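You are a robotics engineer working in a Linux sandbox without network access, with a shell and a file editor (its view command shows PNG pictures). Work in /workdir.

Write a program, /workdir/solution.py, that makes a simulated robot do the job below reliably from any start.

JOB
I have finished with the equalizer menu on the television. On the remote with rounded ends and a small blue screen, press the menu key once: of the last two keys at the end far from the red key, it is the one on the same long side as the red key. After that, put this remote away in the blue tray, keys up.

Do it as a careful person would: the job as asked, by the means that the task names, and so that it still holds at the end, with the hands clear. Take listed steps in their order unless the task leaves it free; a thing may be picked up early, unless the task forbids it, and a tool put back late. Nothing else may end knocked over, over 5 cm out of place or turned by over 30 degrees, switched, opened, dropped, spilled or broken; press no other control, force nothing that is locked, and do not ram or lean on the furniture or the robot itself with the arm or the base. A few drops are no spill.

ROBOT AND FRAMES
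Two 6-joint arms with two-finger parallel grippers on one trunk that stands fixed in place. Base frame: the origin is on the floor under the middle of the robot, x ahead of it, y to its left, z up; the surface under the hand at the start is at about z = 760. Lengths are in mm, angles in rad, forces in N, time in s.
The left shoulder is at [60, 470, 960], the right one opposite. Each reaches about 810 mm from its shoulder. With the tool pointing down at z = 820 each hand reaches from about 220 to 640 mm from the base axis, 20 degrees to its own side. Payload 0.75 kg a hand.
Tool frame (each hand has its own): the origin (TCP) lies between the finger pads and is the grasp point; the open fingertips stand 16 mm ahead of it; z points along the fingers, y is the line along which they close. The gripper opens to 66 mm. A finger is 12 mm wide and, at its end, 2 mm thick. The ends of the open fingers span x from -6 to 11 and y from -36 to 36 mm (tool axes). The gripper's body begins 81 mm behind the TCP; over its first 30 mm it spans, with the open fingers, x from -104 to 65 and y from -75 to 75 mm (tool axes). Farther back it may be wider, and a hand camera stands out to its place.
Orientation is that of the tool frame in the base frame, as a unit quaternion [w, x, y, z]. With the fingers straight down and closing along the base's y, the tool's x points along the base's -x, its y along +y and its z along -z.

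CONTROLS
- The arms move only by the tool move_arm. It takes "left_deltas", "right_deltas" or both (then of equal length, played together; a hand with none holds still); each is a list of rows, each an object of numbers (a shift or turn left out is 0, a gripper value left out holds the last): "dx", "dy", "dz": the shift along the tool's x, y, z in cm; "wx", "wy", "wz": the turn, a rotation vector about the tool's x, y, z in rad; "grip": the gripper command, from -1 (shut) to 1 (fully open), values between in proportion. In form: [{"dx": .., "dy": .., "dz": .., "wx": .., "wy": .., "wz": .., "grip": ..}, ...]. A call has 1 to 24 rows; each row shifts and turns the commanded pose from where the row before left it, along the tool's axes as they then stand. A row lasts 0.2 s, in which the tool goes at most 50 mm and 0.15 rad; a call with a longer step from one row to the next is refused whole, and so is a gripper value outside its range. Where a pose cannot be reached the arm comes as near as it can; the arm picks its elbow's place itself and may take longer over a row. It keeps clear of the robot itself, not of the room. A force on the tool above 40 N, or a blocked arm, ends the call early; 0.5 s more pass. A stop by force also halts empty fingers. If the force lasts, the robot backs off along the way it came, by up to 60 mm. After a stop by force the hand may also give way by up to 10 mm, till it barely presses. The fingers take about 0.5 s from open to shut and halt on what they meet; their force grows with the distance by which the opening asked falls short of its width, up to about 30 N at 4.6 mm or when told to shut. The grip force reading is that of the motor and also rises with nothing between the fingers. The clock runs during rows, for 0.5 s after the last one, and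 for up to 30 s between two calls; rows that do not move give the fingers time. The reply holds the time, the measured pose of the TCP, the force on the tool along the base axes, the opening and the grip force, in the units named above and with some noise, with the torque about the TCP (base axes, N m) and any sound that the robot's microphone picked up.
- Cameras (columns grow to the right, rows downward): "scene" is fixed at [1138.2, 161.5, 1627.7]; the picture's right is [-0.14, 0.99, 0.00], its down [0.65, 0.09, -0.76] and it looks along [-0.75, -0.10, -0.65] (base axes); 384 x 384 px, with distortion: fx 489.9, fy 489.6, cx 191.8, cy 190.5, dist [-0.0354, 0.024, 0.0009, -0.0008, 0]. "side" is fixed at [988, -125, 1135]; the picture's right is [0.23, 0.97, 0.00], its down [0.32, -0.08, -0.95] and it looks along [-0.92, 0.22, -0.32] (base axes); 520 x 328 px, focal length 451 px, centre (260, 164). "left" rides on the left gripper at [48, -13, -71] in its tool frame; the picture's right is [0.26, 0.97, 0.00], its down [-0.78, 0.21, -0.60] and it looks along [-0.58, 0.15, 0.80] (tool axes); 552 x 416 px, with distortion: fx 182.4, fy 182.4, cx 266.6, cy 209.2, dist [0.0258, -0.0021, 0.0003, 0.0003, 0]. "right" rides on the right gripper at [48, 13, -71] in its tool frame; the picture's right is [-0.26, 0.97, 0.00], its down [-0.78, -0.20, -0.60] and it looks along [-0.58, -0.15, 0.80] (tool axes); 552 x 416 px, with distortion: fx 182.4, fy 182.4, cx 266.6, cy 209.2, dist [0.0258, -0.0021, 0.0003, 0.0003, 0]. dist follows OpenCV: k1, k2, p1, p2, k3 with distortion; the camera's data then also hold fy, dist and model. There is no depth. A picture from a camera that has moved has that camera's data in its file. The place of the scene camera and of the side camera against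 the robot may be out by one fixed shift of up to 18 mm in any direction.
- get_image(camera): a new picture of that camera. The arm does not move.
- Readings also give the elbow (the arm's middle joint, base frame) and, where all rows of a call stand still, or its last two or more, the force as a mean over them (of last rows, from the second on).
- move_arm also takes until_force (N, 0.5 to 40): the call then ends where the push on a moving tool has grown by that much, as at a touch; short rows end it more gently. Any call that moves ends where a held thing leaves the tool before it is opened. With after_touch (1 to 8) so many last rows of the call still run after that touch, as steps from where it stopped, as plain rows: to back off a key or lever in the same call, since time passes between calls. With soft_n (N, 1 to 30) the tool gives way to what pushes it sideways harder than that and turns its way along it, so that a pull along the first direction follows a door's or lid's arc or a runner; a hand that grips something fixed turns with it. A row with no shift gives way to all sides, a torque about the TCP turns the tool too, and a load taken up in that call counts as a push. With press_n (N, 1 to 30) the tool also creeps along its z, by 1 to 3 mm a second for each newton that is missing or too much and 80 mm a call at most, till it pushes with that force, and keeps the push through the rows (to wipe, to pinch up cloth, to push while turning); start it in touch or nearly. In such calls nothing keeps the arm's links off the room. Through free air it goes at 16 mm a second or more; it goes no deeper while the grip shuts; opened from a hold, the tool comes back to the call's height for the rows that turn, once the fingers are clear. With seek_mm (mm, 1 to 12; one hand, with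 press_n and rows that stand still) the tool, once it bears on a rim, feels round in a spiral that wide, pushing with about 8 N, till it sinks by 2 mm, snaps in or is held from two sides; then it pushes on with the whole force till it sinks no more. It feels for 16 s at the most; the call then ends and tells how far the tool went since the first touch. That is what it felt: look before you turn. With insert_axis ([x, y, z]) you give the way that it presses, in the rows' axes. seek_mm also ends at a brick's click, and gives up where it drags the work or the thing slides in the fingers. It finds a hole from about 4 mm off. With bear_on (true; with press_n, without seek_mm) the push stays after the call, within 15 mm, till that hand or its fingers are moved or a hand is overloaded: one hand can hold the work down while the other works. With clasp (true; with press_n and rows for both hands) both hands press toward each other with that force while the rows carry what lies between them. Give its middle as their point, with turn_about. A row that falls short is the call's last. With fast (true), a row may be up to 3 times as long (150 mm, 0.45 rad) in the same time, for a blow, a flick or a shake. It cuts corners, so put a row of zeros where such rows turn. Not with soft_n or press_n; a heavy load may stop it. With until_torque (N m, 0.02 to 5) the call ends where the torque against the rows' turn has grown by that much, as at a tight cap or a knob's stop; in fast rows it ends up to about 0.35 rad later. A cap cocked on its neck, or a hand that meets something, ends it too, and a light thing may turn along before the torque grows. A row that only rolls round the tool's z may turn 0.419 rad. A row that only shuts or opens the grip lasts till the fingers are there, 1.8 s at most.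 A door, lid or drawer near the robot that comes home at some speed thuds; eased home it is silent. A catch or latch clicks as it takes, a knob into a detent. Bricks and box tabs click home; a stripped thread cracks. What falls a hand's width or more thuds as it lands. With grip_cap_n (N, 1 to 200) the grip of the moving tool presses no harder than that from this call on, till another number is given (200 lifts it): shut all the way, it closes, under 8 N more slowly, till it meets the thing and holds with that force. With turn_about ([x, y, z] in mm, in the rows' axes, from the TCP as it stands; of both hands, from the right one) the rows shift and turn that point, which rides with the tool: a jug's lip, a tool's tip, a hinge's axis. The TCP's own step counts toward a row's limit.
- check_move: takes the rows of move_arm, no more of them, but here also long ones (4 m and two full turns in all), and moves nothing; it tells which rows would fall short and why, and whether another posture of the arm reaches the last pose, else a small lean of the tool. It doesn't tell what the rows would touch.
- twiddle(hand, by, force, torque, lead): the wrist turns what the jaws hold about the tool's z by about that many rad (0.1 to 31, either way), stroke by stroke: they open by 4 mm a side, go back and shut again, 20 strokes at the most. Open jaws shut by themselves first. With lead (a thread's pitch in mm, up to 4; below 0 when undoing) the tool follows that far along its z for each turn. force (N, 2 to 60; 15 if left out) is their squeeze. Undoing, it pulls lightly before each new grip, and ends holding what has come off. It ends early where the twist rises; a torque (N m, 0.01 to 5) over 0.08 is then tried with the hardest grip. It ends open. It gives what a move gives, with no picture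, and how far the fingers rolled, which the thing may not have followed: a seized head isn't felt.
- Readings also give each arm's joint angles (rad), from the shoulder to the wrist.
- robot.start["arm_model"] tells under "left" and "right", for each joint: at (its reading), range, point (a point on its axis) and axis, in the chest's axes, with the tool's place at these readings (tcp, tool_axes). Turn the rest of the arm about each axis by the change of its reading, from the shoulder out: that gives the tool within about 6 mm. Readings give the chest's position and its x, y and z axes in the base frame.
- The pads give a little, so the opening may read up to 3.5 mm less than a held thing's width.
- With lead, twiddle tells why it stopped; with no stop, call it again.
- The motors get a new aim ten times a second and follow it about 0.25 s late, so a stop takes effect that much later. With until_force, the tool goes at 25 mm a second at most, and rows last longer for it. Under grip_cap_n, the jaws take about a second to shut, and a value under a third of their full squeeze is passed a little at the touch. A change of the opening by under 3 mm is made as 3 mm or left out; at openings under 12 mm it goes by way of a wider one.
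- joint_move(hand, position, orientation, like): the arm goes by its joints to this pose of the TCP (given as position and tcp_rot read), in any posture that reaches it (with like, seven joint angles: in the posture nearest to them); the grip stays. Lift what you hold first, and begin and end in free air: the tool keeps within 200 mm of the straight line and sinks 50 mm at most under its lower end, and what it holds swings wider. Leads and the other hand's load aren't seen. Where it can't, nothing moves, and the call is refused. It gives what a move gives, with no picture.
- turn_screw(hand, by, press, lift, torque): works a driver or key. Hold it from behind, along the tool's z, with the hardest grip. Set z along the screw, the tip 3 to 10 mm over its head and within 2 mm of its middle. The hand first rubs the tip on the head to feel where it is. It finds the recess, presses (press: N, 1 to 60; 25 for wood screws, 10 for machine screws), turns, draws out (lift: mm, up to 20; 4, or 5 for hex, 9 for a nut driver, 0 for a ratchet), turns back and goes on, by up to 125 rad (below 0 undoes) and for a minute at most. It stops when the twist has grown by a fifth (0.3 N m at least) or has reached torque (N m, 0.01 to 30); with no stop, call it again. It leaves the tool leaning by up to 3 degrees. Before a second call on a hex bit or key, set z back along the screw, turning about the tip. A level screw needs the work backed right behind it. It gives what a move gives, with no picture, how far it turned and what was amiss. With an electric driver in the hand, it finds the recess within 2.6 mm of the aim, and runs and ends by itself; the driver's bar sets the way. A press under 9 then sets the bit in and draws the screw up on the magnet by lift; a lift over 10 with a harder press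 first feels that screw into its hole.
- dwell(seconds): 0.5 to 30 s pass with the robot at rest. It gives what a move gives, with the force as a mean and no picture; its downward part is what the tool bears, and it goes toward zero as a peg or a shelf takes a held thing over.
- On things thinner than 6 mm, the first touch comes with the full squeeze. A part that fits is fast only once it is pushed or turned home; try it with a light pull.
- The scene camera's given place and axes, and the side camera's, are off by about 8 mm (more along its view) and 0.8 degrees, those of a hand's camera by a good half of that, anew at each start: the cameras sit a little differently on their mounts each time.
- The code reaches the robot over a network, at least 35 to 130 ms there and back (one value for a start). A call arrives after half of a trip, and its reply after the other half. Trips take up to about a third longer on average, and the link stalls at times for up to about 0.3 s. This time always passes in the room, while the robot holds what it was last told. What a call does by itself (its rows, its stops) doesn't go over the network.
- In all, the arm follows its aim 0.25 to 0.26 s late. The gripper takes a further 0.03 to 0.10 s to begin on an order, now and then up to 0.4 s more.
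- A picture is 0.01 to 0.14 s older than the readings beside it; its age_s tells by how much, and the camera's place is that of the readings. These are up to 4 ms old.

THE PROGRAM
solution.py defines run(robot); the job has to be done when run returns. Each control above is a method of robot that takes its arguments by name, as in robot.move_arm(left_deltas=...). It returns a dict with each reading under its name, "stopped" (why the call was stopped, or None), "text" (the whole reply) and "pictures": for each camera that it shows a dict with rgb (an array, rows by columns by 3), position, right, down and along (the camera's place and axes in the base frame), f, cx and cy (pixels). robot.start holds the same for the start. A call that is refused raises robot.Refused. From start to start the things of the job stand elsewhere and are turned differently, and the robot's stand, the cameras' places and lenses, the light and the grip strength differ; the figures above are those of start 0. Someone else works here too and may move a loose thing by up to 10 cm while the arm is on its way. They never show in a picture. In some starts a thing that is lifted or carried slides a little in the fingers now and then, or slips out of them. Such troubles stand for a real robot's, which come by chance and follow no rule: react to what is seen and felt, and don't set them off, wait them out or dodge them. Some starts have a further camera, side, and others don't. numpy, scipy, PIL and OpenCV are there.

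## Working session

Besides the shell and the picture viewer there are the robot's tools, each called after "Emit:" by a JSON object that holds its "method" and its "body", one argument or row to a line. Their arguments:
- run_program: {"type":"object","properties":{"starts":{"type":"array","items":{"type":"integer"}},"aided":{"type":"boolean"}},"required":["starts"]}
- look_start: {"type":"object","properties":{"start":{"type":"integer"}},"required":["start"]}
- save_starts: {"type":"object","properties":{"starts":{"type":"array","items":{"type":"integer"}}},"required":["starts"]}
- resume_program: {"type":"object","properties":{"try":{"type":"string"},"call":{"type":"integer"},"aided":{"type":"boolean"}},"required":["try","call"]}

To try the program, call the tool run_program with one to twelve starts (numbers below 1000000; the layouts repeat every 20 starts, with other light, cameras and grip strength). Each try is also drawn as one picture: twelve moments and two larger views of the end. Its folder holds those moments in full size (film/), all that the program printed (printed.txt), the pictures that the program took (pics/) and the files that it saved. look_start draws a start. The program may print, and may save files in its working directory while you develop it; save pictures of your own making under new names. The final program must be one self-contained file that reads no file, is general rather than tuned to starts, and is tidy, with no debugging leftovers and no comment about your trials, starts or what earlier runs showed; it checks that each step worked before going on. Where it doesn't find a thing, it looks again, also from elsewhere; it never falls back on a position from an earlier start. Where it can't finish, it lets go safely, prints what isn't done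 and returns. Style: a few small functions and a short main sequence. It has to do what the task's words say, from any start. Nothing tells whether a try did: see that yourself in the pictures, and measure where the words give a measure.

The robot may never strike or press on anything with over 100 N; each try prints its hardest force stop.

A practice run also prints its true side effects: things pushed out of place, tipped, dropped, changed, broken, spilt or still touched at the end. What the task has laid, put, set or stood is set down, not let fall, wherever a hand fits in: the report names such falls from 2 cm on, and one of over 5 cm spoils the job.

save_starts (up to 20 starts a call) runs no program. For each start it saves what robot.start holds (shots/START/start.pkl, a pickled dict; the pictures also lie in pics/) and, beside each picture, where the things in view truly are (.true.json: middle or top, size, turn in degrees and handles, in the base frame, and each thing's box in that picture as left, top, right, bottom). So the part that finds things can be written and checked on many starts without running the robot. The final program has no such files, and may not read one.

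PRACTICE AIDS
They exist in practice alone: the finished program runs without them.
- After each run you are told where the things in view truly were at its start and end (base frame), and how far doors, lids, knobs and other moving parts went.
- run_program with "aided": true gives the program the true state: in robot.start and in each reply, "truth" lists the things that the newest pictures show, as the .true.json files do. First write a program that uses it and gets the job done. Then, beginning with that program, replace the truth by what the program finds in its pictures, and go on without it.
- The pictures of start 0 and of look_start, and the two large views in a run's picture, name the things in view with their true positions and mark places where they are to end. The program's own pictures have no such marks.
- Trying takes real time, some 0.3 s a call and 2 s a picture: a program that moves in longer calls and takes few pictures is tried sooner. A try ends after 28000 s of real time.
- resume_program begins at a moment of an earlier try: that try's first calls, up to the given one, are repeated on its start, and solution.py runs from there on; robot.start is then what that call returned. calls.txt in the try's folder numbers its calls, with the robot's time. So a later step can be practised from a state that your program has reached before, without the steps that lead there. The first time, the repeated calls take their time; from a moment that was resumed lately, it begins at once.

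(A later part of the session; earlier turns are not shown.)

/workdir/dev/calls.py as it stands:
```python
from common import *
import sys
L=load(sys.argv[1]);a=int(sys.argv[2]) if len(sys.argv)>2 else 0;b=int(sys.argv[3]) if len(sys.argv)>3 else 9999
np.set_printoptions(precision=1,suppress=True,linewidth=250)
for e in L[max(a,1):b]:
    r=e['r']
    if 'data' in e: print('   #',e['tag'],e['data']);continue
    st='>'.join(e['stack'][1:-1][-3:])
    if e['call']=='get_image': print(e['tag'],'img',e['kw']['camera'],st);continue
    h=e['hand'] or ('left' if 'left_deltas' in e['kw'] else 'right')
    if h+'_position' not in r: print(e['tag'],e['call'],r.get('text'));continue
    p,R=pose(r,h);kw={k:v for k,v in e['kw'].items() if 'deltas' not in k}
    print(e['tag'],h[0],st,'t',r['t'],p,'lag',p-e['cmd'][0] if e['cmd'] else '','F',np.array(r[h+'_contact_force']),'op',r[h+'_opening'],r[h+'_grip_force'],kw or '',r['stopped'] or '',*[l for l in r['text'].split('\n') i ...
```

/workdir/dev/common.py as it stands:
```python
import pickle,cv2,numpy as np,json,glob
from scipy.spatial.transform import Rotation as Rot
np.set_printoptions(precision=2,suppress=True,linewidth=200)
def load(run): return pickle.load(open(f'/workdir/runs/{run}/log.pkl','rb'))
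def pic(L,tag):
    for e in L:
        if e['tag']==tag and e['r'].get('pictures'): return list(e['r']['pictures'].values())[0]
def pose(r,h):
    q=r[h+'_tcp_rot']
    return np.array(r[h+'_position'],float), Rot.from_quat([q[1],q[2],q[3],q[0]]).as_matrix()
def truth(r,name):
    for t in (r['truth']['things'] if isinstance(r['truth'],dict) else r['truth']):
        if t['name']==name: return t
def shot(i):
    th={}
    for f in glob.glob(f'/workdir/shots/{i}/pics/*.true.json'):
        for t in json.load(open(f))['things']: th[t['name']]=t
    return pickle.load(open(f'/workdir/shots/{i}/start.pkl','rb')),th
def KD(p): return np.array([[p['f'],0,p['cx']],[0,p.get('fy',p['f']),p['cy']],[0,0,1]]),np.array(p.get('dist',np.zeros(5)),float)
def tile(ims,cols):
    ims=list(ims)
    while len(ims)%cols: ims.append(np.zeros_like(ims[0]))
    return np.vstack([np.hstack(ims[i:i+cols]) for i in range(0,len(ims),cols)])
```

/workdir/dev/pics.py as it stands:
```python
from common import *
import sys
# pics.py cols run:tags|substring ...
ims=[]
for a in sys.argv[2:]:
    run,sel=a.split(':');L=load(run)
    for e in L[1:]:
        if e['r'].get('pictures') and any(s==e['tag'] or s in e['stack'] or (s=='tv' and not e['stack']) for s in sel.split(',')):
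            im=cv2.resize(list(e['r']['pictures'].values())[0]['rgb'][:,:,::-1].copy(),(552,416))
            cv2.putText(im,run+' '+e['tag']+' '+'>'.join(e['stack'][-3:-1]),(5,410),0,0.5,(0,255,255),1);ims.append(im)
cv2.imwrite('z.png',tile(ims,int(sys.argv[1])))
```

Emit:
{"method": "run_program", "body": {
  "starts": [6,12,17]
}}

```text
start 6: the program ran to its end; ended at 59 s after 56 calls; force stops 0; side effects: none; picture: runs/009_start6/film.png
truly, at the start (base frame, mm): universal remote menu key middle [323.0, 26.0, 779.0], slid to -0.0 (shut 0.0, open 1.0); universal remote middle [291.0, 83.0, 769.0], turned 40.0 degrees; blue parts tray top [380.0, 380.0, 764.0], turned 0.0 degrees; universal remote quieter key middle [308.0, 40.0, 779.0], slid to -0.0 (shut 0.0, open 1.0); universal remote left key middle [298.0, 52.0, 779.0], slid to -0.0 (shut 0.0, open 1.0); universal remote aspect key middle [287.0, 64.0, 779.0], slid to -0.0 (shut 0.0, open 1.0); universal remote down key middle [320.0, 49.0, 779.0], slid to -0.0 (shut 0.0, open 1.0); universal remote up key middle [299.0, 74.0, 779.0], slid to -0.0 (shut 0.0, open 1.0); universal remote louder key middle [331.0, 59.0, 779.0], slid to -0.0 (shut 0.0, open 1.0); universal remote right key middle [321.0, 71.0, 779.0], slid to -0.0 (shut 0.0, open 1.0); universal remote mute key middle [342.0, 43.0, 779.0], slid to -0.0 (shut 0.0, open 1.0); universal remote av key middle [310.0, 84.0, 779.0], slid to -0.0 (shut 0.0, open 1.0); universal remote power key middle [234.0, 129.0, 779.0], slid to -0.0 (shut 0.0, open 1.0); universal remote source key middle [254.0, 146.0, 779.0], slid to -0.0 (shut 0.0, open 1.0); parts tray middle [380.0, 380.0, 785.0], turned 0.0 degrees;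 light pen plug middle [486.0, -49.0, 767.0], turned 0.0 degrees
truly, at the end (base frame, mm): universal remote menu key middle [372.0, 330.0, 783.0], slid to -0.0 (shut 0.0, open 1.0); universal remote middle [380.0, 395.0, 773.0], turned 5.0 degrees; blue parts tray top [380.0, 380.0, 764.0], turned 0.0 degrees; universal remote up key middle [381.0, 383.0, 783.0], slid to -0.0 (shut 0.0, open 1.0); universal remote aspect key middle [366.0, 382.0, 783.0], slid to -0.0 (shut 0.0, open 1.0); universal remote av key middle [396.0, 384.0, 783.0], slid to -0.0 (shut 0.0, open 1.0); universal remote left key middle [368.0, 366.0, 783.0], slid to -0.0 (shut 0.0, open 1.0); universal remote right key middle [397.0, 368.0, 783.0], slid to -0.0 (shut 0.0, open 1.0); universal remote down key middle [384.0, 351.0, 783.0], slid to -0.0 (shut 0.0, open 1.0); universal remote quieter key middle [369.0, 350.0, 783.0], slid to -0.0 (shut 0.0, open 1.0); universal remote louder key middle [399.0, 352.0, 783.0], slid to -0.0 (shut 0.0, open 1.0); parts tray middle [380.0, 380.0, 785.0], turned 0.0 degrees; universal remote power key middle [362.0, 466.0, 783.0], slid to -0.0 (shut 0.0, open 1.0); universal remote mute key middle [398.0, 332.0, 783.0], slid to -0.0 (shut 0.0, open 1.0); universal remote source key middle [387.0, 468.0, 783.0], slid to -0.0 (shut 0.0, open 1.0); power adapter middle [598.0, 403.0, 811.0], turned -78.0 degrees
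truly, parts that move: universal remote menu key slides from 0 (shut) to 1 (open) mm: -0 at the start, -0 to -0 on the way, -0 at the end; universal remote quieter key slides from 0 (shut) to 1 (open) mm: -0 at the start, -0 to -0 on the way, -0 at the end; universal remote left key slides from 0 (shut) to 1 (open) mm: -0 at the start, -0 to -0 on the way, -0 at the end; universal remote aspect key slides from 0 (shut) to 1 (open) mm: -0 at the start, -0 to -0 on the way, -0 at the end; universal remote down key slides from 0 (shut) to 1 (open) mm: -0 at the start, -0 to -0 on the way, -0 at the end; universal remote up key slides from 0 (shut) to 1 (open) mm: -0 at the start, -0 to -0 on the way, -0 at the end; universal remote louder key slides from 0 (shut) to 1 (open) mm: -0 at the start, -0 to -0 on the way, -0 at the end; universal remote right key slides from 0 (shut) to 1 (open) mm: -0 at the start, -0 to -0 on the way, -0 at the end
Done: the menu key is pressed once and the remote lies in the tray.

start 12: the program ran to its end; ended at 103 s after 103 calls; force stops 0; side effects: none; picture: runs/009_start12/film.png
truly, at the start (base frame, mm): universal remote menu key middle [449.0, -194.0, 779.0], slid to -0.0 (shut 0.0, open 1.0); universal remote middle [466.0, -131.0, 769.0], turned -3.0 degrees; blue parts tray top [430.0, 130.0, 764.0], turned 0.0 degrees; universal remote quieter key middle [449.0, -174.0, 779.0], slid to -0.0 (shut 0.0, open 1.0); universal remote left key middle [449.0, -158.0, 779.0], slid to -0.0 (shut 0.0, open 1.0); universal remote aspect key middle [450.0, -142.0, 779.0], slid to -0.0 (shut 0.0, open 1.0); universal remote down key middle [464.0, -175.0, 779.0], slid to -0.0 (shut 0.0, open 1.0);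 universal remote mute key middle [475.0, -196.0, 779.0], slid to -0.0 (shut 0.0, open 1.0); universal remote up key middle [465.0, -143.0, 779.0], slid to -0.0 (shut 0.0, open 1.0); universal remote louder key middle [478.0, -176.0, 779.0], slid to -0.0 (shut 0.0, open 1.0); parts tray middle [430.0, 130.0, 785.0], turned 0.0 degrees; universal remote right key middle [479.0, -160.0, 779.0], slid to -0.0 (shut 0.0, open 1.0); universal remote av key middle [480.0, -144.0, 779.0], slid to -0.0 (shut 0.0, open 1.0); universal remote power key middle [457.0, -58.0, 779.0], slid to -0.0 (shut 0.0, open 1.0); universal remote source key middle [483.0, -60.0, 779.0], slid to -0.0 (shut 0.0, open 1.0); light pen plug middle [536.0, -299.0, 767.0], turned 0.0 degrees
truly, at the end (base frame, mm): universal remote menu key middle [415.0, 68.0, 783.0], slid to -0.0 (shut 0.0, open 1.0); universal remote middle [429.0, 132.0, 773.0], turned -2.0 degrees; blue parts tray top [431.0, 138.0, 764.0], turned -2.0 degrees; universal remote up key middle [429.0, 120.0, 783.0], slid to -0.0 (shut 0.0, open 1.0); universal remote aspect key middle [414.0, 120.0, 783.0], slid to -0.0 (shut 0.0, open 1.0); universal remote av key middle [444.0, 119.0, 783.0], slid to -0.0 (shut 0.0, open 1.0); universal remote power key middle [419.0, 204.0, 783.0], slid to -0.0 (shut 0.0, open 1.0); universal remote source key middle [445.0, 203.0, 783.0], slid to -0.0 (shut 0.0, open 1.0); parts tray middle [431.0, 138.0, 785.0], turned -2.0 degrees; universal remote left key middle [414.0, 104.0, 783.0], slid to -0.0 (shut 0.0, open 1.0); universal remote right key middle [444.0, 103.0, 783.0], slid to -0.0 (shut 0.0, open 1.0); universal remote down key middle [428.0, 88.0, 783.0], slid to -0.0 (shut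 0.0, open 1.0); universal remote quieter key middle [413.0, 88.0, 783.0], slid to -0.0 (shut 0.0, open 1.0); universal remote louder key middle [443.0, 87.0, 783.0], slid to -0.0 (shut 0.0, open 1.0); universal remote mute key middle [441.0, 67.0, 783.0], slid to -0.0 (shut 0.0, open 1.0); power adapter middle [648.0, 153.0, 811.0], turned -78.0 degrees
truly, parts that move: universal remote menu key slides from 0 (shut) to 1 (open) mm: -0 at the start, -0 to -0 on the way, -0 at the end; universal remote quieter key slides from 0 (shut) to 1 (open) mm: -0 at the start, -0 to -0 on the way, -0 at the end; universal remote left key slides from 0 (shut) to 1 (open) mm: -0 at the start, -0 to -0 on the way, -0 at the end; universal remote aspect key slides from 0 (shut) to 1 (open) mm: -0 at the start, -0 to -0 on the way, -0 at the end; universal remote down key slides from 0 (shut) to 1 (open) mm: -0 at the start, -0 to -0 on the way, -0 at the end; universal remote mute key slides from 0 (shut) to 1 (open) mm: -0 at the start, -0 to -0 on the way, -0 at the end; universal remote up key slides from 0 (shut) to 1 (open) mm: -0 at the start, -0 to -0 on the way, -0 at the end; universal remote louder key slides from 0 (shut) to 1 (open) mm: -0 at the start, -0 to -0 on the way, -0 at the end
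Done: the menu key is pressed once and the remote lies in the tray.

start 17: the program ran to its end; ended at 85 s after 74 calls; force stops 0; side effects: none; picture: runs/009_start17/film.png
truly, at the start (base frame, mm): universal remote menu key middle [381.0, -6.0, 779.0], slid to -0.0 (shut 0.0, open 1.0); universal remote middle [390.0, 59.0, 769.0], turned 4.0 degrees; blue parts tray top [380.0, 480.0, 764.0], turned 0.0 degrees; universal remote left key middle [377.0, 30.0, 779.0], slid to -0.0 (shut 0.0, open 1.0); universal remote aspect key middle [376.0, 46.0, 779.0], slid to -0.0 (shut 0.0, open 1.0); universal remote quieter key middle [378.0, 14.0, 779.0], slid to -0.0 (shut 0.0, open 1.0); universal remote up key middle [391.0, 47.0, 779.0], slid to -0.0 (shut 0.0, open 1.0); universal remote down key middle [393.0, 15.0, 779.0], slid to -0.0 (shut 0.0, open 1.0); universal remote right key middle [407.0, 32.0, 779.0], slid to -0.0 (shut 0.0, open 1.0); universal remote av key middle [406.0, 48.0, 779.0], slid to -0.0 (shut 0.0, open 1.0); universal remote louder key middle [408.0, 16.0, 779.0], slid to -0.0 (shut 0.0, open 1.0); universal remote mute key middle [407.0, -4.0, 779.0], slid to -0.0 (shut 0.0, open 1.0); universal remote power key middle [372.0, 130.0, 779.0], slid to -0.0 (shut 0.0, open 1.0); universal remote source key middle [398.0, 132.0, 779.0], slid to -0.0 (shut 0.0, open 1.0); light pen plug middle [486.0, 51.0, 767.0], turned 0.0 degrees; parts tray middle [380.0, 480.0, 785.0], turned 0.0 degrees
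truly, at the end (base frame, mm): universal remote menu key middle [374.0, 410.0, 783.0], slid to -0.0 (shut 0.0, open 1.0); universal remote middle [388.0, 474.0, 773.0], turned -1.0 degrees; blue parts tray top [380.0, 480.0, 764.0], turned 0.0 degrees; universal remote aspect key middle [373.0, 462.0, 783.0], slid to -0.0 (shut 0.0, open 1.0); universal remote up key middle [388.0, 462.0, 783.0], slid to -0.0 (shut 0.0, open 1.0); universal remote av key middle [403.0, 462.0, 783.0], slid to -0.0 (shut 0.0, open 1.0); universal remote left key middle [372.0, 446.0, 783.0], slid to -0.0 (shut 0.0, open 1.0); universal remote right key middle [402.0, 446.0, 783.0], slid to -0.0 (shut 0.0, open 1.0); parts tray middle [380.0, 480.0, 785.0], turned 0.0 degrees; universal remote power key middle [376.0, 546.0, 783.0], slid to -0.0 (shut 0.0, open 1.0); universal remote quieter key middle [372.0, 430.0, 783.0], slid to -0.0 (shut 0.0, open 1.0); universal remote down key middle [387.0, 430.0, 783.0], slid to -0.0 (shut 0.0, open 1.0); universal remote source key middle [402.0, 546.0, 783.0], slid to -0.0 (shut 0.0, open 1.0); universal remote louder key middle [402.0, 430.0, 783.0], slid to -0.0 (shut 0.0, open 1.0); universal remote mute key middle [400.0, 410.0, 783.0], slid to -0.0 (shut 0.0, open 1.0); power adapter middle [598.0, 504.0, 811.0], turned -78.0 degrees
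truly, parts that move: universal remote menu key slides from 0 (shut) to 1 (open) mm: -0 at the start, -0 to -0 on the way, -0 at the end; universal remote left key slides from 0 (shut) to 1 (open) mm: -0 at the start, -0 to -0 on the way, -0 at the end; universal remote aspect key slides from 0 (shut) to 1 (open) mm: -0 at the start, -0 to -0 on the way, -0 at the end; universal remote quieter key slides from 0 (shut) to 1 (open) mm: -0 at the start, -0 to -0 on the way, -0 at the end; universal remote up key slides from 0 (shut) to 1 (open) mm: -0 at the start, -0 to -0 on the way, -0 at the end; universal remote down key slides from 0 (shut) to 1 (open) mm: -0 at the start, -0 to -0 on the way, -0 at the end; universal remote right key slides from 0 (shut) to 1 (open) mm: -0 at the start, -0 to -0 on the way, -0 at the end; universal remote av key slides from 0 (shut) to 1 (open) mm: -0 at the start, -0 to -0 on the way, -0 at the end
Trying again: stopped in row 1 (left hand): the held thing left the tool; the commanded pose is now the measured one
Done: the menu key is pressed once and the remote lies in the tray.
```

```bash
cd /workdir/dev; python3 calls.py 009_start12 14 | cut -c1-170 | grep -v img; echo; python3 calls.py 009_start6 14| cut -c1-170 | grep -v img; echo; python3 calls.py 009_start17 14 60| cut -c1-170 | grep -v img; python3 pics.py 3 009_start6:tv 009_start12:tv 009_start17:tv; cat ../runs/009_start17/calls.txt | head -5; ls ../runs/009_start17
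```

```text
14 r close_in>shift>play t 12.8 [ 447.9 -195.9  808.4] lag [2.9 3.1 9.6] F [5.1 2.2 7. ] op 0.0 26.0  
16 r persist>press_menu_key>tap t 15.1 [ 440.  -199.3  811.1] lag [ -2.3  -2.7 -18.5] F [-1.8 -2.7 -9.1] op 0.0 26.0   heard: click
17 r withdraw>shift>play t 16.3 [ 440.8 -197.3  902.5] lag [ -3.9  -1.9 -17.5] F [-1.6 -2.7 -9.1] op 0.0 26.2  
18 r put_away>withdraw>grip t 17.4 [ 442.  -196.5  905.9] lag [ -2.7  -1.1 -14.1] F [ 1.3  0.7 -6.7] op 66.0 0.0  
21 r travel>move>play t 21.9 [ 378.4 -123.5  982.9] lag [  1.8  -0.9 -17.1] F [ -1.3  -1.6 -10.3] op 66.0 0.0  
23 r travel>move>play t 25.3 [ 460.9 -123.8  894.2] lag [-2.8 -0.4  3.5] F [-19.4 -15.9  -0.8] op 66.0 0.2  
25 r close_in>move>play t 26.5 [ 465.3 -120.7  852.5] lag [0.7 2.5 8.2] F [3.1 4.5 6.3] op 66.0 0.1  
27 r close_in>shift>play t 27.5 [ 464.3 -121.5  827. ] lag [0.7 2.4 9.8] F [3.8 4.6 5.7] op 66.0 0.1  
29 r close_in>shift>play t 28.5 [ 463.8 -121.8  808.5] lag [0.5 1.9 8.8] F [4.8 5.  6.5] op 66.0 0.1  
31 r close_in>shift>play t 29.6 [ 463.6 -122.2  797.1] lag [0.5 1.1 7.3] F [-1.3  0.1  5.5] op 66.0 0.0  
33 r pick_up>shift>play t 30.8 [ 464.  -122.2  779.5] lag [0.8 0.2 6.8] F [-4.8 -3.4  4.2] op 66.0 0.1  
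34 r hand_over>pick_up>grip t 32.3 [ 464.7 -121.6  779.5] lag [1.5 0.8 6.8] F [-1.9 -1.1  6. ] op 49.3 33.0  
35 r steer>move>play t 33.0 [ 460.1 -125.2  779.7] lag [ -3.8  -2.4 -13.4] F [-0.7 -0.9 -5.1] op 49.6 33.5  
36 r steer>move>play t 33.8 [ 457.2 -127.7  787.7] lag [ -6.7  -4.9 -25.5] F [ -3.6  -2.5 -10.7] op 49.3 32.8  
37 r steer>move>play t 34.5 [ 458.5 -126.6  801.1] lag [ -5.4  -3.8 -24.3] F [ -2.9  -2.8 -11.9] op 49.3 32.6  
38 r steer>move>play t 36.3 [343.5 -87.9 810. ] lag [ -0.5  -4.4 -15. ] F [14.  18.6 -7.4] op 49.3 33.4  
40 r set_down>move>play t 37.5 [346.7 -83.5 802.9] lag [ 2.5 -0.1  5.9] F [-2.8 -4.6  3.5] op 49.3 33.1  
41 r hand_over>set_down>feel_down t 38.8 [345.7 -83.7 791.8] lag [ 1.5 -0.3 29.6] F [ 2.4  3.7 -4.1] op 49.3 32.6 {'until_force': 6.5} stopped in row 4 (right hand): the 
42 r hand_over>set_down>feel_down t 40.0 [345.7 -83.8 791.7] lag [ 1.5 -0.4 23.6] F [ 5.2  6.1 -0.6] op 49.3 33.3 {'until_force': 6.5} stopped in row 3 (right hand): the 
43 r hand_over>set_down>feel_down t 41.6 [346.7 -82.8 779.9] lag [ 2.5  0.6 11.8] F [ 3.5  3.4 -4.1] op 49.3 32.6 {'until_force': 6.5} stopped in row 5 (right hand): the 
44 r set_down>withdraw>grip t 42.4 [345.7 -83.5 780. ] lag [ 1.5 -0.1  0.1] F [-1.5 -4.4 -3.2] op 66.0 0.2  
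45 r withdraw>shift>play t 44.0 [340.9 -84.  907. ] lag [ -2.6  -2.6 -13. ] F [ 0.3 -2.7 -9.4] op 66.0 0.0  
48 r travel>move>play t 48.0 [334.8 -91.7 987.3] lag [ -1.4  -2.  -12.7] F [-2.  -1.  -9.4] op 66.0 0.2  
50 r travel>move>play t 51.6 [350.3 -78.8 903.4] lag [ 0.6  2.1 13.2] F [2.4 4.3 6.7] op 66.0 0.1  
52 r close_in>move>play t 52.8 [349.8 -82.6 858.1] lag [ 1.3  1.7 13.9] F [2.6 3.6 5.4] op 66.0 0.1  
54 r close_in>shift>play t 53.8 [350.3 -82.  829.3] lag [ 3.9  2.3 14.3] F [4.  3.9 6.7] op 66.0 0.2  
56 r close_in>shift>play t 54.9 [350.4 -82.2 810.1] lag [ 7.4  2.4 13.5] F [4.6 3.1 6.1] op 66.0 0.0  
58 r close_in>shift>play t 55.9 [347.  -81.7 798.7] lag [ 7.6  3.  13.3] F [2.9 4.6 5.3] op 66.0 0.2  
60 r pick_up>shift>play t 57.0 [346.5 -82.1 779.4] lag [ 7.7  3.6 13.1] F [2.4 1.1 5.8] op 66.0 0.1  
61 r hand_over>pick_up>grip t 58.5 [345.9 -82.  778.4] lag [ 7.1  3.7 12.1] F [6.  7.8 9.9] op 49.3 33.5  
62 r steer>move>play t 59.3 [346.7 -86.2 781.4] lag [ 0.3 -2.  -6. ] F [-9.1 -9.3 -4.3] op 49.3 32.9  
63 r steer>move>play t 60.0 [344.  -89.8 788.2] lag [ -2.4  -5.6 -17.3] F [ -1.9  -2.3 -12.3] op 49.3 32.7  
64 r steer>move>play t 60.8 [343.9 -89.8 799.9] lag [ -2.5  -5.6 -16.8] F [ -1.7  -2.2 -11.3] op 49.3 33.0  
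65 r steer>move>play t 62.0 [327.9 -37.1 824. ] lag [ 3.1 -1.2  7. ] F [-12.2 -20.2  -0.6] op 49.3 32.9  
67 r set_down>move>play t 63.2 [331.2 -31.2 801.6] lag [ 6.4  4.1 12.6] F [3.5 4.8 3.8] op 49.3 32.5  
68 r hand_over>set_down>feel_down t 65.2 [331.2 -30.6 778.8] lag [ 6.4  4.7 24.8] F [-1.9 -4.  -0.9] op 49.3 33.1 {'until_force': 6.5} stopped in row 7 (right hand): the 
69 r set_down>withdraw>grip t 66.2 [331.7 -30.8 778.8] lag [6.9 4.5 0. ] F [-2.5 -3.2 -0.6] op 66.0 0.1  
70 r withdraw>shift>play t 67.7 [322.2 -43.7 902.1] lag [  1.9  -2.8 -17.9] F [-0.6 -2.8 -8.9] op 66.0 0.1  
73 r travel>move>play t 72.1 [ 331.5 -326.5  989.7] lag [  1.5   2.5 -10.3] F [14.   8.1  0.8] op 66.0 0.1  
74 l travel>move>play t 74.1 [ 337.6   94.9 1002.6] lag [1.7 5.4 2.6] F [-10.2  15.   -6.3] op 66.0 0.0  
76 l travel>move>play t 76.0 [415.1 167.5 999.8] lag [-3.4  1.4 -0.2] F [-11.9   9.8  -5.5] op 66.0 0.0  
79 l travel>move>play t 80.8 [334.2 -22.1 892.3] lag [3.  4.7 1.8] F [-7.5 15.9 -0.3] op 66.0 0.0  
81 l close_in>move>play t 82.1 [333.3 -29.3 855.7] lag [ 5.5 -0.2  7.8] F [ 1.8 -3.5  5.8] op 66.0 0.0  
83 l close_in>shift>play t 83.1 [330.9 -30.3 830.5] lag [6.2 0.7 9.7] F [ 3.1 -3.7  5.5] op 66.0 0.0  
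85 l close_in>shift>play t 84.1 [330.4 -30.6 807.2] lag [5.2 3.5 3.9] F [-6.4 14.   3.1] op 66.0 0.2  
87 l close_in>shift>play t 85.1 [331.5 -35.2 800.7] lag [4.9 3.  2.2] F [-10.8  21.1   2.4] op 66.0 0.1  
89 l pick_up>shift>play t 86.3 [331.7 -35.7 785.5] lag [3.7 4.1 3.9] F [-10.5  19.2   3.8] op 66.0 0.0  
90 l carry_to_tray>pick_up>grip t 87.8 [331.9 -36.5 784.7] lag [3.9 3.3 3.1] F [-9.1 18.8  3.3] op 49.3 33.4  
91 l steer>move>play t 88.9 [331.  -31.8 824. ] lag [ -1.1   5.3 -24.9] F [ -1.5   0.5 -10.1] op 49.3 33.1  
92 l steer>move>play t 89.9 [331.7 -32.9 850.9] lag [ -0.4   4.2 -26. ] F [-1.5  1.6 -9.9] op 49.3 32.8  
94 l steer>move>play t 92.5 [426.9 140.7 858.1] lag [  0.4   1.3 -15.9] F [ 16.6 -13.4  -6.2] op 49.3 33.0  
97 l set_down>move>play t 94.1 [429.2 140.2 848.1] lag [2.9 0.6 2.1] F [ 4.3 -2.7  2.9] op 49.3 33.0  
98 l carry_to_tray>set_down>feel_down t 97.9 [429.4 139.7 788.2] lag [ 3.1  0.1 17.7] F [-2.2  2.9 -0.5] op 49.3 32.9 {'until_force': 6.5} stopped in row 16 (left hand): 
99 l set_down>withdraw>grip t 98.9 [429.3 139.7 788.1] lag [ 3.   0.1 -0.1] F [ 7.9 -6.5 -0.5] op 66.0 0.1  
100 l withdraw>shift>play t 100.2 [423.1 157.5 904.7] lag [ -1.4   1.3 -15.3] F [-1.4  0.4 -8.6] op 66.0 0.0  
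102 r move>play t 102.7 [ 380.  -259.6 1027.9] lag [  0.    0.4 -12.1] F [11.2 10.2  4.6] op 66.0 0.0  

14 l close_in>shift>play t 15.1 [326.2  24.4 808.5] lag [4.1 1.2 2.7] F [ 2.7 -2.5  4.7] op 0.0 25.6  
16 l persist>press_menu_key>tap t 17.4 [322.1  31.3 814.1] lag [ -1.4   7.3 -23.3] F [-0.9  1.2 -6.5] op 0.0 24.9   heard: click
17 l withdraw>shift>play t 18.7 [326.3  24.2 896. ] lag [  1.3   3.6 -24. ] F [-0.4  0.5 -7.4] op 0.0 25.3  
18 l put_away>withdraw>grip t 20.0 [326.5  23.4 899.4] lag [  1.5   2.8 -20.6] F [-1.4  2.6 -7.4] op 66.0 0.0  
21 l travel>move>play t 24.5 [300.6  89.1 986.2] lag [  1.7  -3.3 -13.8] F [  9.  -15.7   0.2] op 66.0 0.0  
23 l travel>move>play t 27.2 [425.3 346.4 991.7] lag [-1.5 -0.5 -8.3] F [-3.3  1.6 -5.4] op 66.0 0.0  
26 l travel>move>play t 31.6 [297.4 100.6 889.8] lag [ 0.7  5.5 -1.5] F [-7.  10.5  1.7] op 66.0 0.1  
28 l close_in>move>play t 33.0 [296.5  94.5 847.4] lag [3.3 0.3 2.7] F [ 3.2 -2.6  5.7] op 66.0 0.0  
30 l close_in>shift>play t 34.1 [291.6  91.6 822.1] lag [4.  0.1 2.1] F [ 1.4 -2.2  5.7] op 66.0 0.0  
32 l close_in>shift>play t 35.3 [290.   90.3 806.8] lag [ 4.2 -0.   2.2] F [ 1.9 -1.8  5.4] op 66.0 0.2  
34 l close_in>shift>play t 36.4 [289.4  90.9 799.3] lag [4.2 0.9 1.9] F [ 1.6 -3.3  6. ] op 66.0 0.0  
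36 l pick_up>shift>play t 37.8 [288.9  90.4 780.7] lag [3.9 1.7 2.1] F [ 1.9 -1.   4.9] op 66.0 0.1  
37 l carry_to_tray>pick_up>grip t 39.3 [288.9  90.1 780.2] lag [3.9 1.4 1.6] F [-3.6  7.9  6.4] op 49.5 33.2  
38 l steer>move>play t 40.6 [288.4  97.  827.4] lag [ -1.8   7.5 -19.4] F [ -1.1   1.4 -10.3] op 49.5 33.0  
39 l steer>move>play t 41.5 [289.4  95.7 847.4] lag [ -0.8   6.2 -20.4] F [ -0.2   0.4 -10.2] op 49.5 33.4  
41 l steer>move>play t 45.0 [378.1 401.2 860. ] lag [-1.5 -0.6 -6.8] F [ 8.3 -2.9 -5.7] op 49.5 33.0  
44 l steer>move>play t 47.0 [383.  422.4 854.8] lag [ 2.4 -1.1  1.7] F [ 4.1 -1.1  3.1] op 49.5 33.1  
47 l steer>move>play t 48.8 [380.  400.  848.3] lag [2.9 0.4 3.2] F [ 1.3 -0.8  4.7] op 49.5 32.6  
50 l set_down>move>play t 50.7 [381.2 399.7 820.8] lag [4.  0.3 3.7] F [ 1.7 -0.3  5. ] op 49.5 33.2  
51 l carry_to_tray>set_down>feel_down t 53.4 [381.1 399.  785. ] lag [ 3.9 -0.4 18.5] F [ 1.3  0.  -2. ] op 49.5 33.3 {'until_force': 6.5} stopped in row 10 (left hand): 
52 l set_down>withdraw>grip t 54.4 [380.1 398.8 785. ] lag [ 2.9 -0.6  0. ] F [ 3.6 -0.6 -2. ] op 66.0 0.1  
53 l withdraw>shift>play t 55.9 [377.  400.4 910.7] lag [-1.1 -0.  -9.3] F [ 0.9  0.4 -9.3] op 66.0 0.0  
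55 r move>play t 58.6 [ 381.4 -260.8 1033. ] lag [ 1.4 -0.8 -7. ] F [11.1 10.2  4. ] op 66.0 0.0  

14 r close_in>shift>play t 13.8 [377.   -6.8 806.7] lag [1.6 2.7 9.4] F [ 0.1 -0.1  4.8] op 0.0 26.2  
16 r persist>press_menu_key>tap t 16.2 [371.  -16.2 816.9] lag [ -0.8   1.2 -10.6] F [11.  18.  -4.2] op 0.0 26.4   heard: click
17 r withdraw>shift>play t 17.4 [364.6 -30.1 905.2] lag [ -1.6  -1.8 -14.8] F [-2.3 -2.5 -8.4] op 0.0 25.8  
18 r put_away>withdraw>grip t 18.7 [365.1 -29.5 907.3] lag [ -1.1  -1.2 -12.7] F [ 1.3  1.9 -7.6] op 66.0 0.1  
21 r travel>move>play t 23.0 [ 331.8 -326.8  996.2] lag [ 1.8  2.2 -3.8] F [12.2  6.6  2.5] op 66.0 0.1  
22 l travel>move>play t 24.8 [ 387.5  135.2 1000.4] lag [-0.4  1.9  0.4] F [-14.2  15.8  -6.8] op 66.0 0.1  
24 l travel>move>play t 28.4 [370.7 508.2 996. ] lag [ 1.1 -1.4 -4. ] F [11.3  1.  -0.3] op 66.0 0.2  
27 l travel>move>play t 33.7 [388.2  67.8 887.1] lag [ 0.7  3.  -1.5] F [-13.   17.9  -2.5] op 66.0 0.0  
29 l close_in>move>play t 35.1 [390.9  59.9 850.7] lag [ 3.8 -0.8  4.6] F [ 3.9 -2.5  6.1] op 66.0 0.0  
31 l close_in>shift>play t 36.3 [389.   61.7 825.2] lag [ 4.7 -0.7  4.8] F [ 3.5 -3.4  5.6] op 66.0 0.0  
33 l close_in>shift>play t 37.5 [388.6  61.2 808.9] lag [ 4.9 -0.6  4.8] F [ 4.2 -3.9  5.4] op 66.0 0.0  
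35 l close_in>shift>play t 38.7 [387.9  61.7 798.6] lag [ 4.3 -0.5  3.2] F [ 2.7 -1.3  4.1] op 66.0 0.0  
37 l pick_up>shift>play t 40.2 [388.   61.4 781.8] lag [ 3.8 -0.4  4. ] F [ 3.4 -3.7  4.8] op 66.0 0.1  
38 l carry_to_tray>pick_up>grip t 41.9 [387.7  61.5 781.4] lag [ 3.5 -0.3  3.6] F [-9.  12.8  4. ] op 49.5 33.6  
39 l steer>move>play t 43.1 [383.8  68.9 820.7] lag [ -4.4   6.9 -24.7] F [-3.5  2.7 -7.7] op 50.4 0.1  
40 l steer>move>play t 44.3 [384.9  68.4 825.7] lag [ -3.3   6.4 -48.1] F [-2.4  3.2 -0.8] op 0.0 25.9  stopped in row 1 (left hand): the held thing left the tool; the co
41 l withdraw>shift>play t 45.5 [385.8  67.2 902.8] lag [ -0.9   2.7 -17.2] F [-1.1  1.8 -8.6] op 0.0 25.7  
42 l let_go>withdraw>grip t 46.8 [386.8  66.5 906.8] lag [  0.1   2.  -13.2] F [ 11.9 -14.7  -1.4] op 65.8 0.1  
45 l travel>move>play t 51.0 [383.8 128.6 990.5] lag [-1.  -1.7 -9.5] F [  9.3 -10.9  -1.2] op 65.8 0.0  
47 l travel>move>play t 54.2 [368.6 508.2 994. ] lag [-0.7 -1.6 -6. ] F [ 8.9  1.3 -1.4] op 65.8 0.1  
50 l travel>move>play t 59.4 [383.9  79.1 896.4] lag [-0.4  3.   5.3] F [-12.7  15.5  -2.5] op 65.8 0.0  
52 l close_in>move>play t 60.8 [386.7  74.  856.7] lag [ 2.3 -1.1 10.9] F [ 3.3 -3.5  5.8] op 65.8 0.1  
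54 l close_in>shift>play t 62.0 [385.8  74.8 829. ] lag [ 3.5 -1.2 11.1] F [ 3.4 -2.6  5.6] op 65.8 0.1  
56 l close_in>shift>play t 63.1 [384.4  74.  811.5] lag [ 3.4 -1.5 11.4] F [ 3.6 -3.8  4.9] op 65.8 0.0  
58 l close_in>shift>play t 64.3 [384.6  73.7 800.3] lag [ 3.8 -2.1 11.4] F [ 4.2 -4.1  5.9] op 65.8 0.1  
1 0.1 s get_image
2 3.3 s move_arm
3 6.6 s move_arm
4 6.7 s get_image
5 8.1 s move_arm
calls.txt
film
film.png
log.pkl
pics
printed.txt
solution.py
```

View /workdir/dev/z.png

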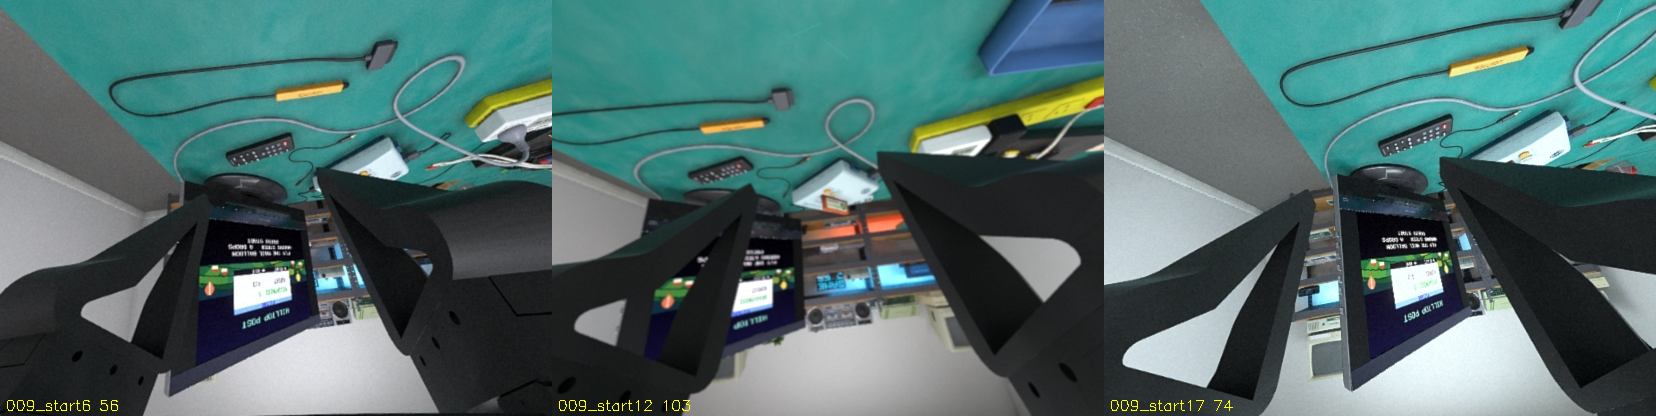

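```bash
cd /workdir/dev; python3 calls.py 009_start12 14 | grep img | tr '\n' ';'; python3 calls.py 009_start6 14 | grep img | tr '\n' ';';python3 pics.py 3 009_start12:22,39,49,66,71,77 009_start6:25,42,45
```

```text
15 img right press_menu_key>close_in>see_remote;19 img right put_away>find_remote>see_remote;20 img scene persist>put_away>find_tray;22 img right put_away>hand_over>see_remote;24 img right pick_up>hover>see_remote;26 img right pick_up>close_in>see_remote;28 img right pick_up>close_in>see_remote;30 img right pick_up>close_in>see_remote;32 img right pick_up>close_in>see_remote;39 img right put_away>hand_over>stance_now;46 img right put_away>find_remote>see_remote;47 img scene persist>put_away>find_tray;49 img right put_away>hand_over>see_remote;51 img right pick_up>hover>see_remote;53 img right pick_up>close_in>see_remote;55 img right pick_up>close_in>see_remote;57 img right pick_up>close_in>see_remote;59 img right pick_up>close_in>see_remote;66 img right put_away>hand_over>stance_now;71 img right put_away>find_remote>see_remote;72 img scene persist>put_away>find_tray;75 img left carry_to_tray>measure_tray>see_remote;77 img left carry_to_tray>measure_tray>see_remote;78 img scene persist>put_away>carry_to_tray;80 img left pick_up>hover>see_remote;82 img left pick_up>close_in>see_remote;84 img left pick_up>close_in>see_remote;86 img left pick_up>close_in>see_remote;88 img left pick_up>close_in>see_remote;93 img left put_away>carry_to_tray>stance_now;95 img scene persist>put_away>carry_to_tray;96 img left put_away>carry_to_tray>stance_now;101 img left put_away>find_remote>see_remote;103 img right ;15 img left press_menu_key>close_in>see_remote;19 img left put_away>find_remote>see_remote;20 img scene persist>put_away>find_tray;22 img left carry_to_tray>measure_tray>see_remote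;24 img left carry_to_tray>measure_tray>see_remote;25 img scene persist>put_away>carry_to_tray;27 img left pick_up>hover>see_remote;29 img left pick_up>close_in>see_remote;31 img left pick_up>close_in>see_remote;33 img left pick_up>close_in>see_remote;35 img left pick_up>close_in>see_remote;40 img left put_away>carry_to_tray>stance_now;42 img scene persist>put_away>carry_to_tray;43 img left put_away>carry_to_tray>stance_now;45 img scene persist>put_away>carry_to_tray;46 img left put_away>carry_to_tray>stance_now;48 img scene persist>put_away>carry_to_tray;49 img left put_away>carry_to_tray>stance_now;54 img left put_away>find_remote>see_remote;56 img right ;
```

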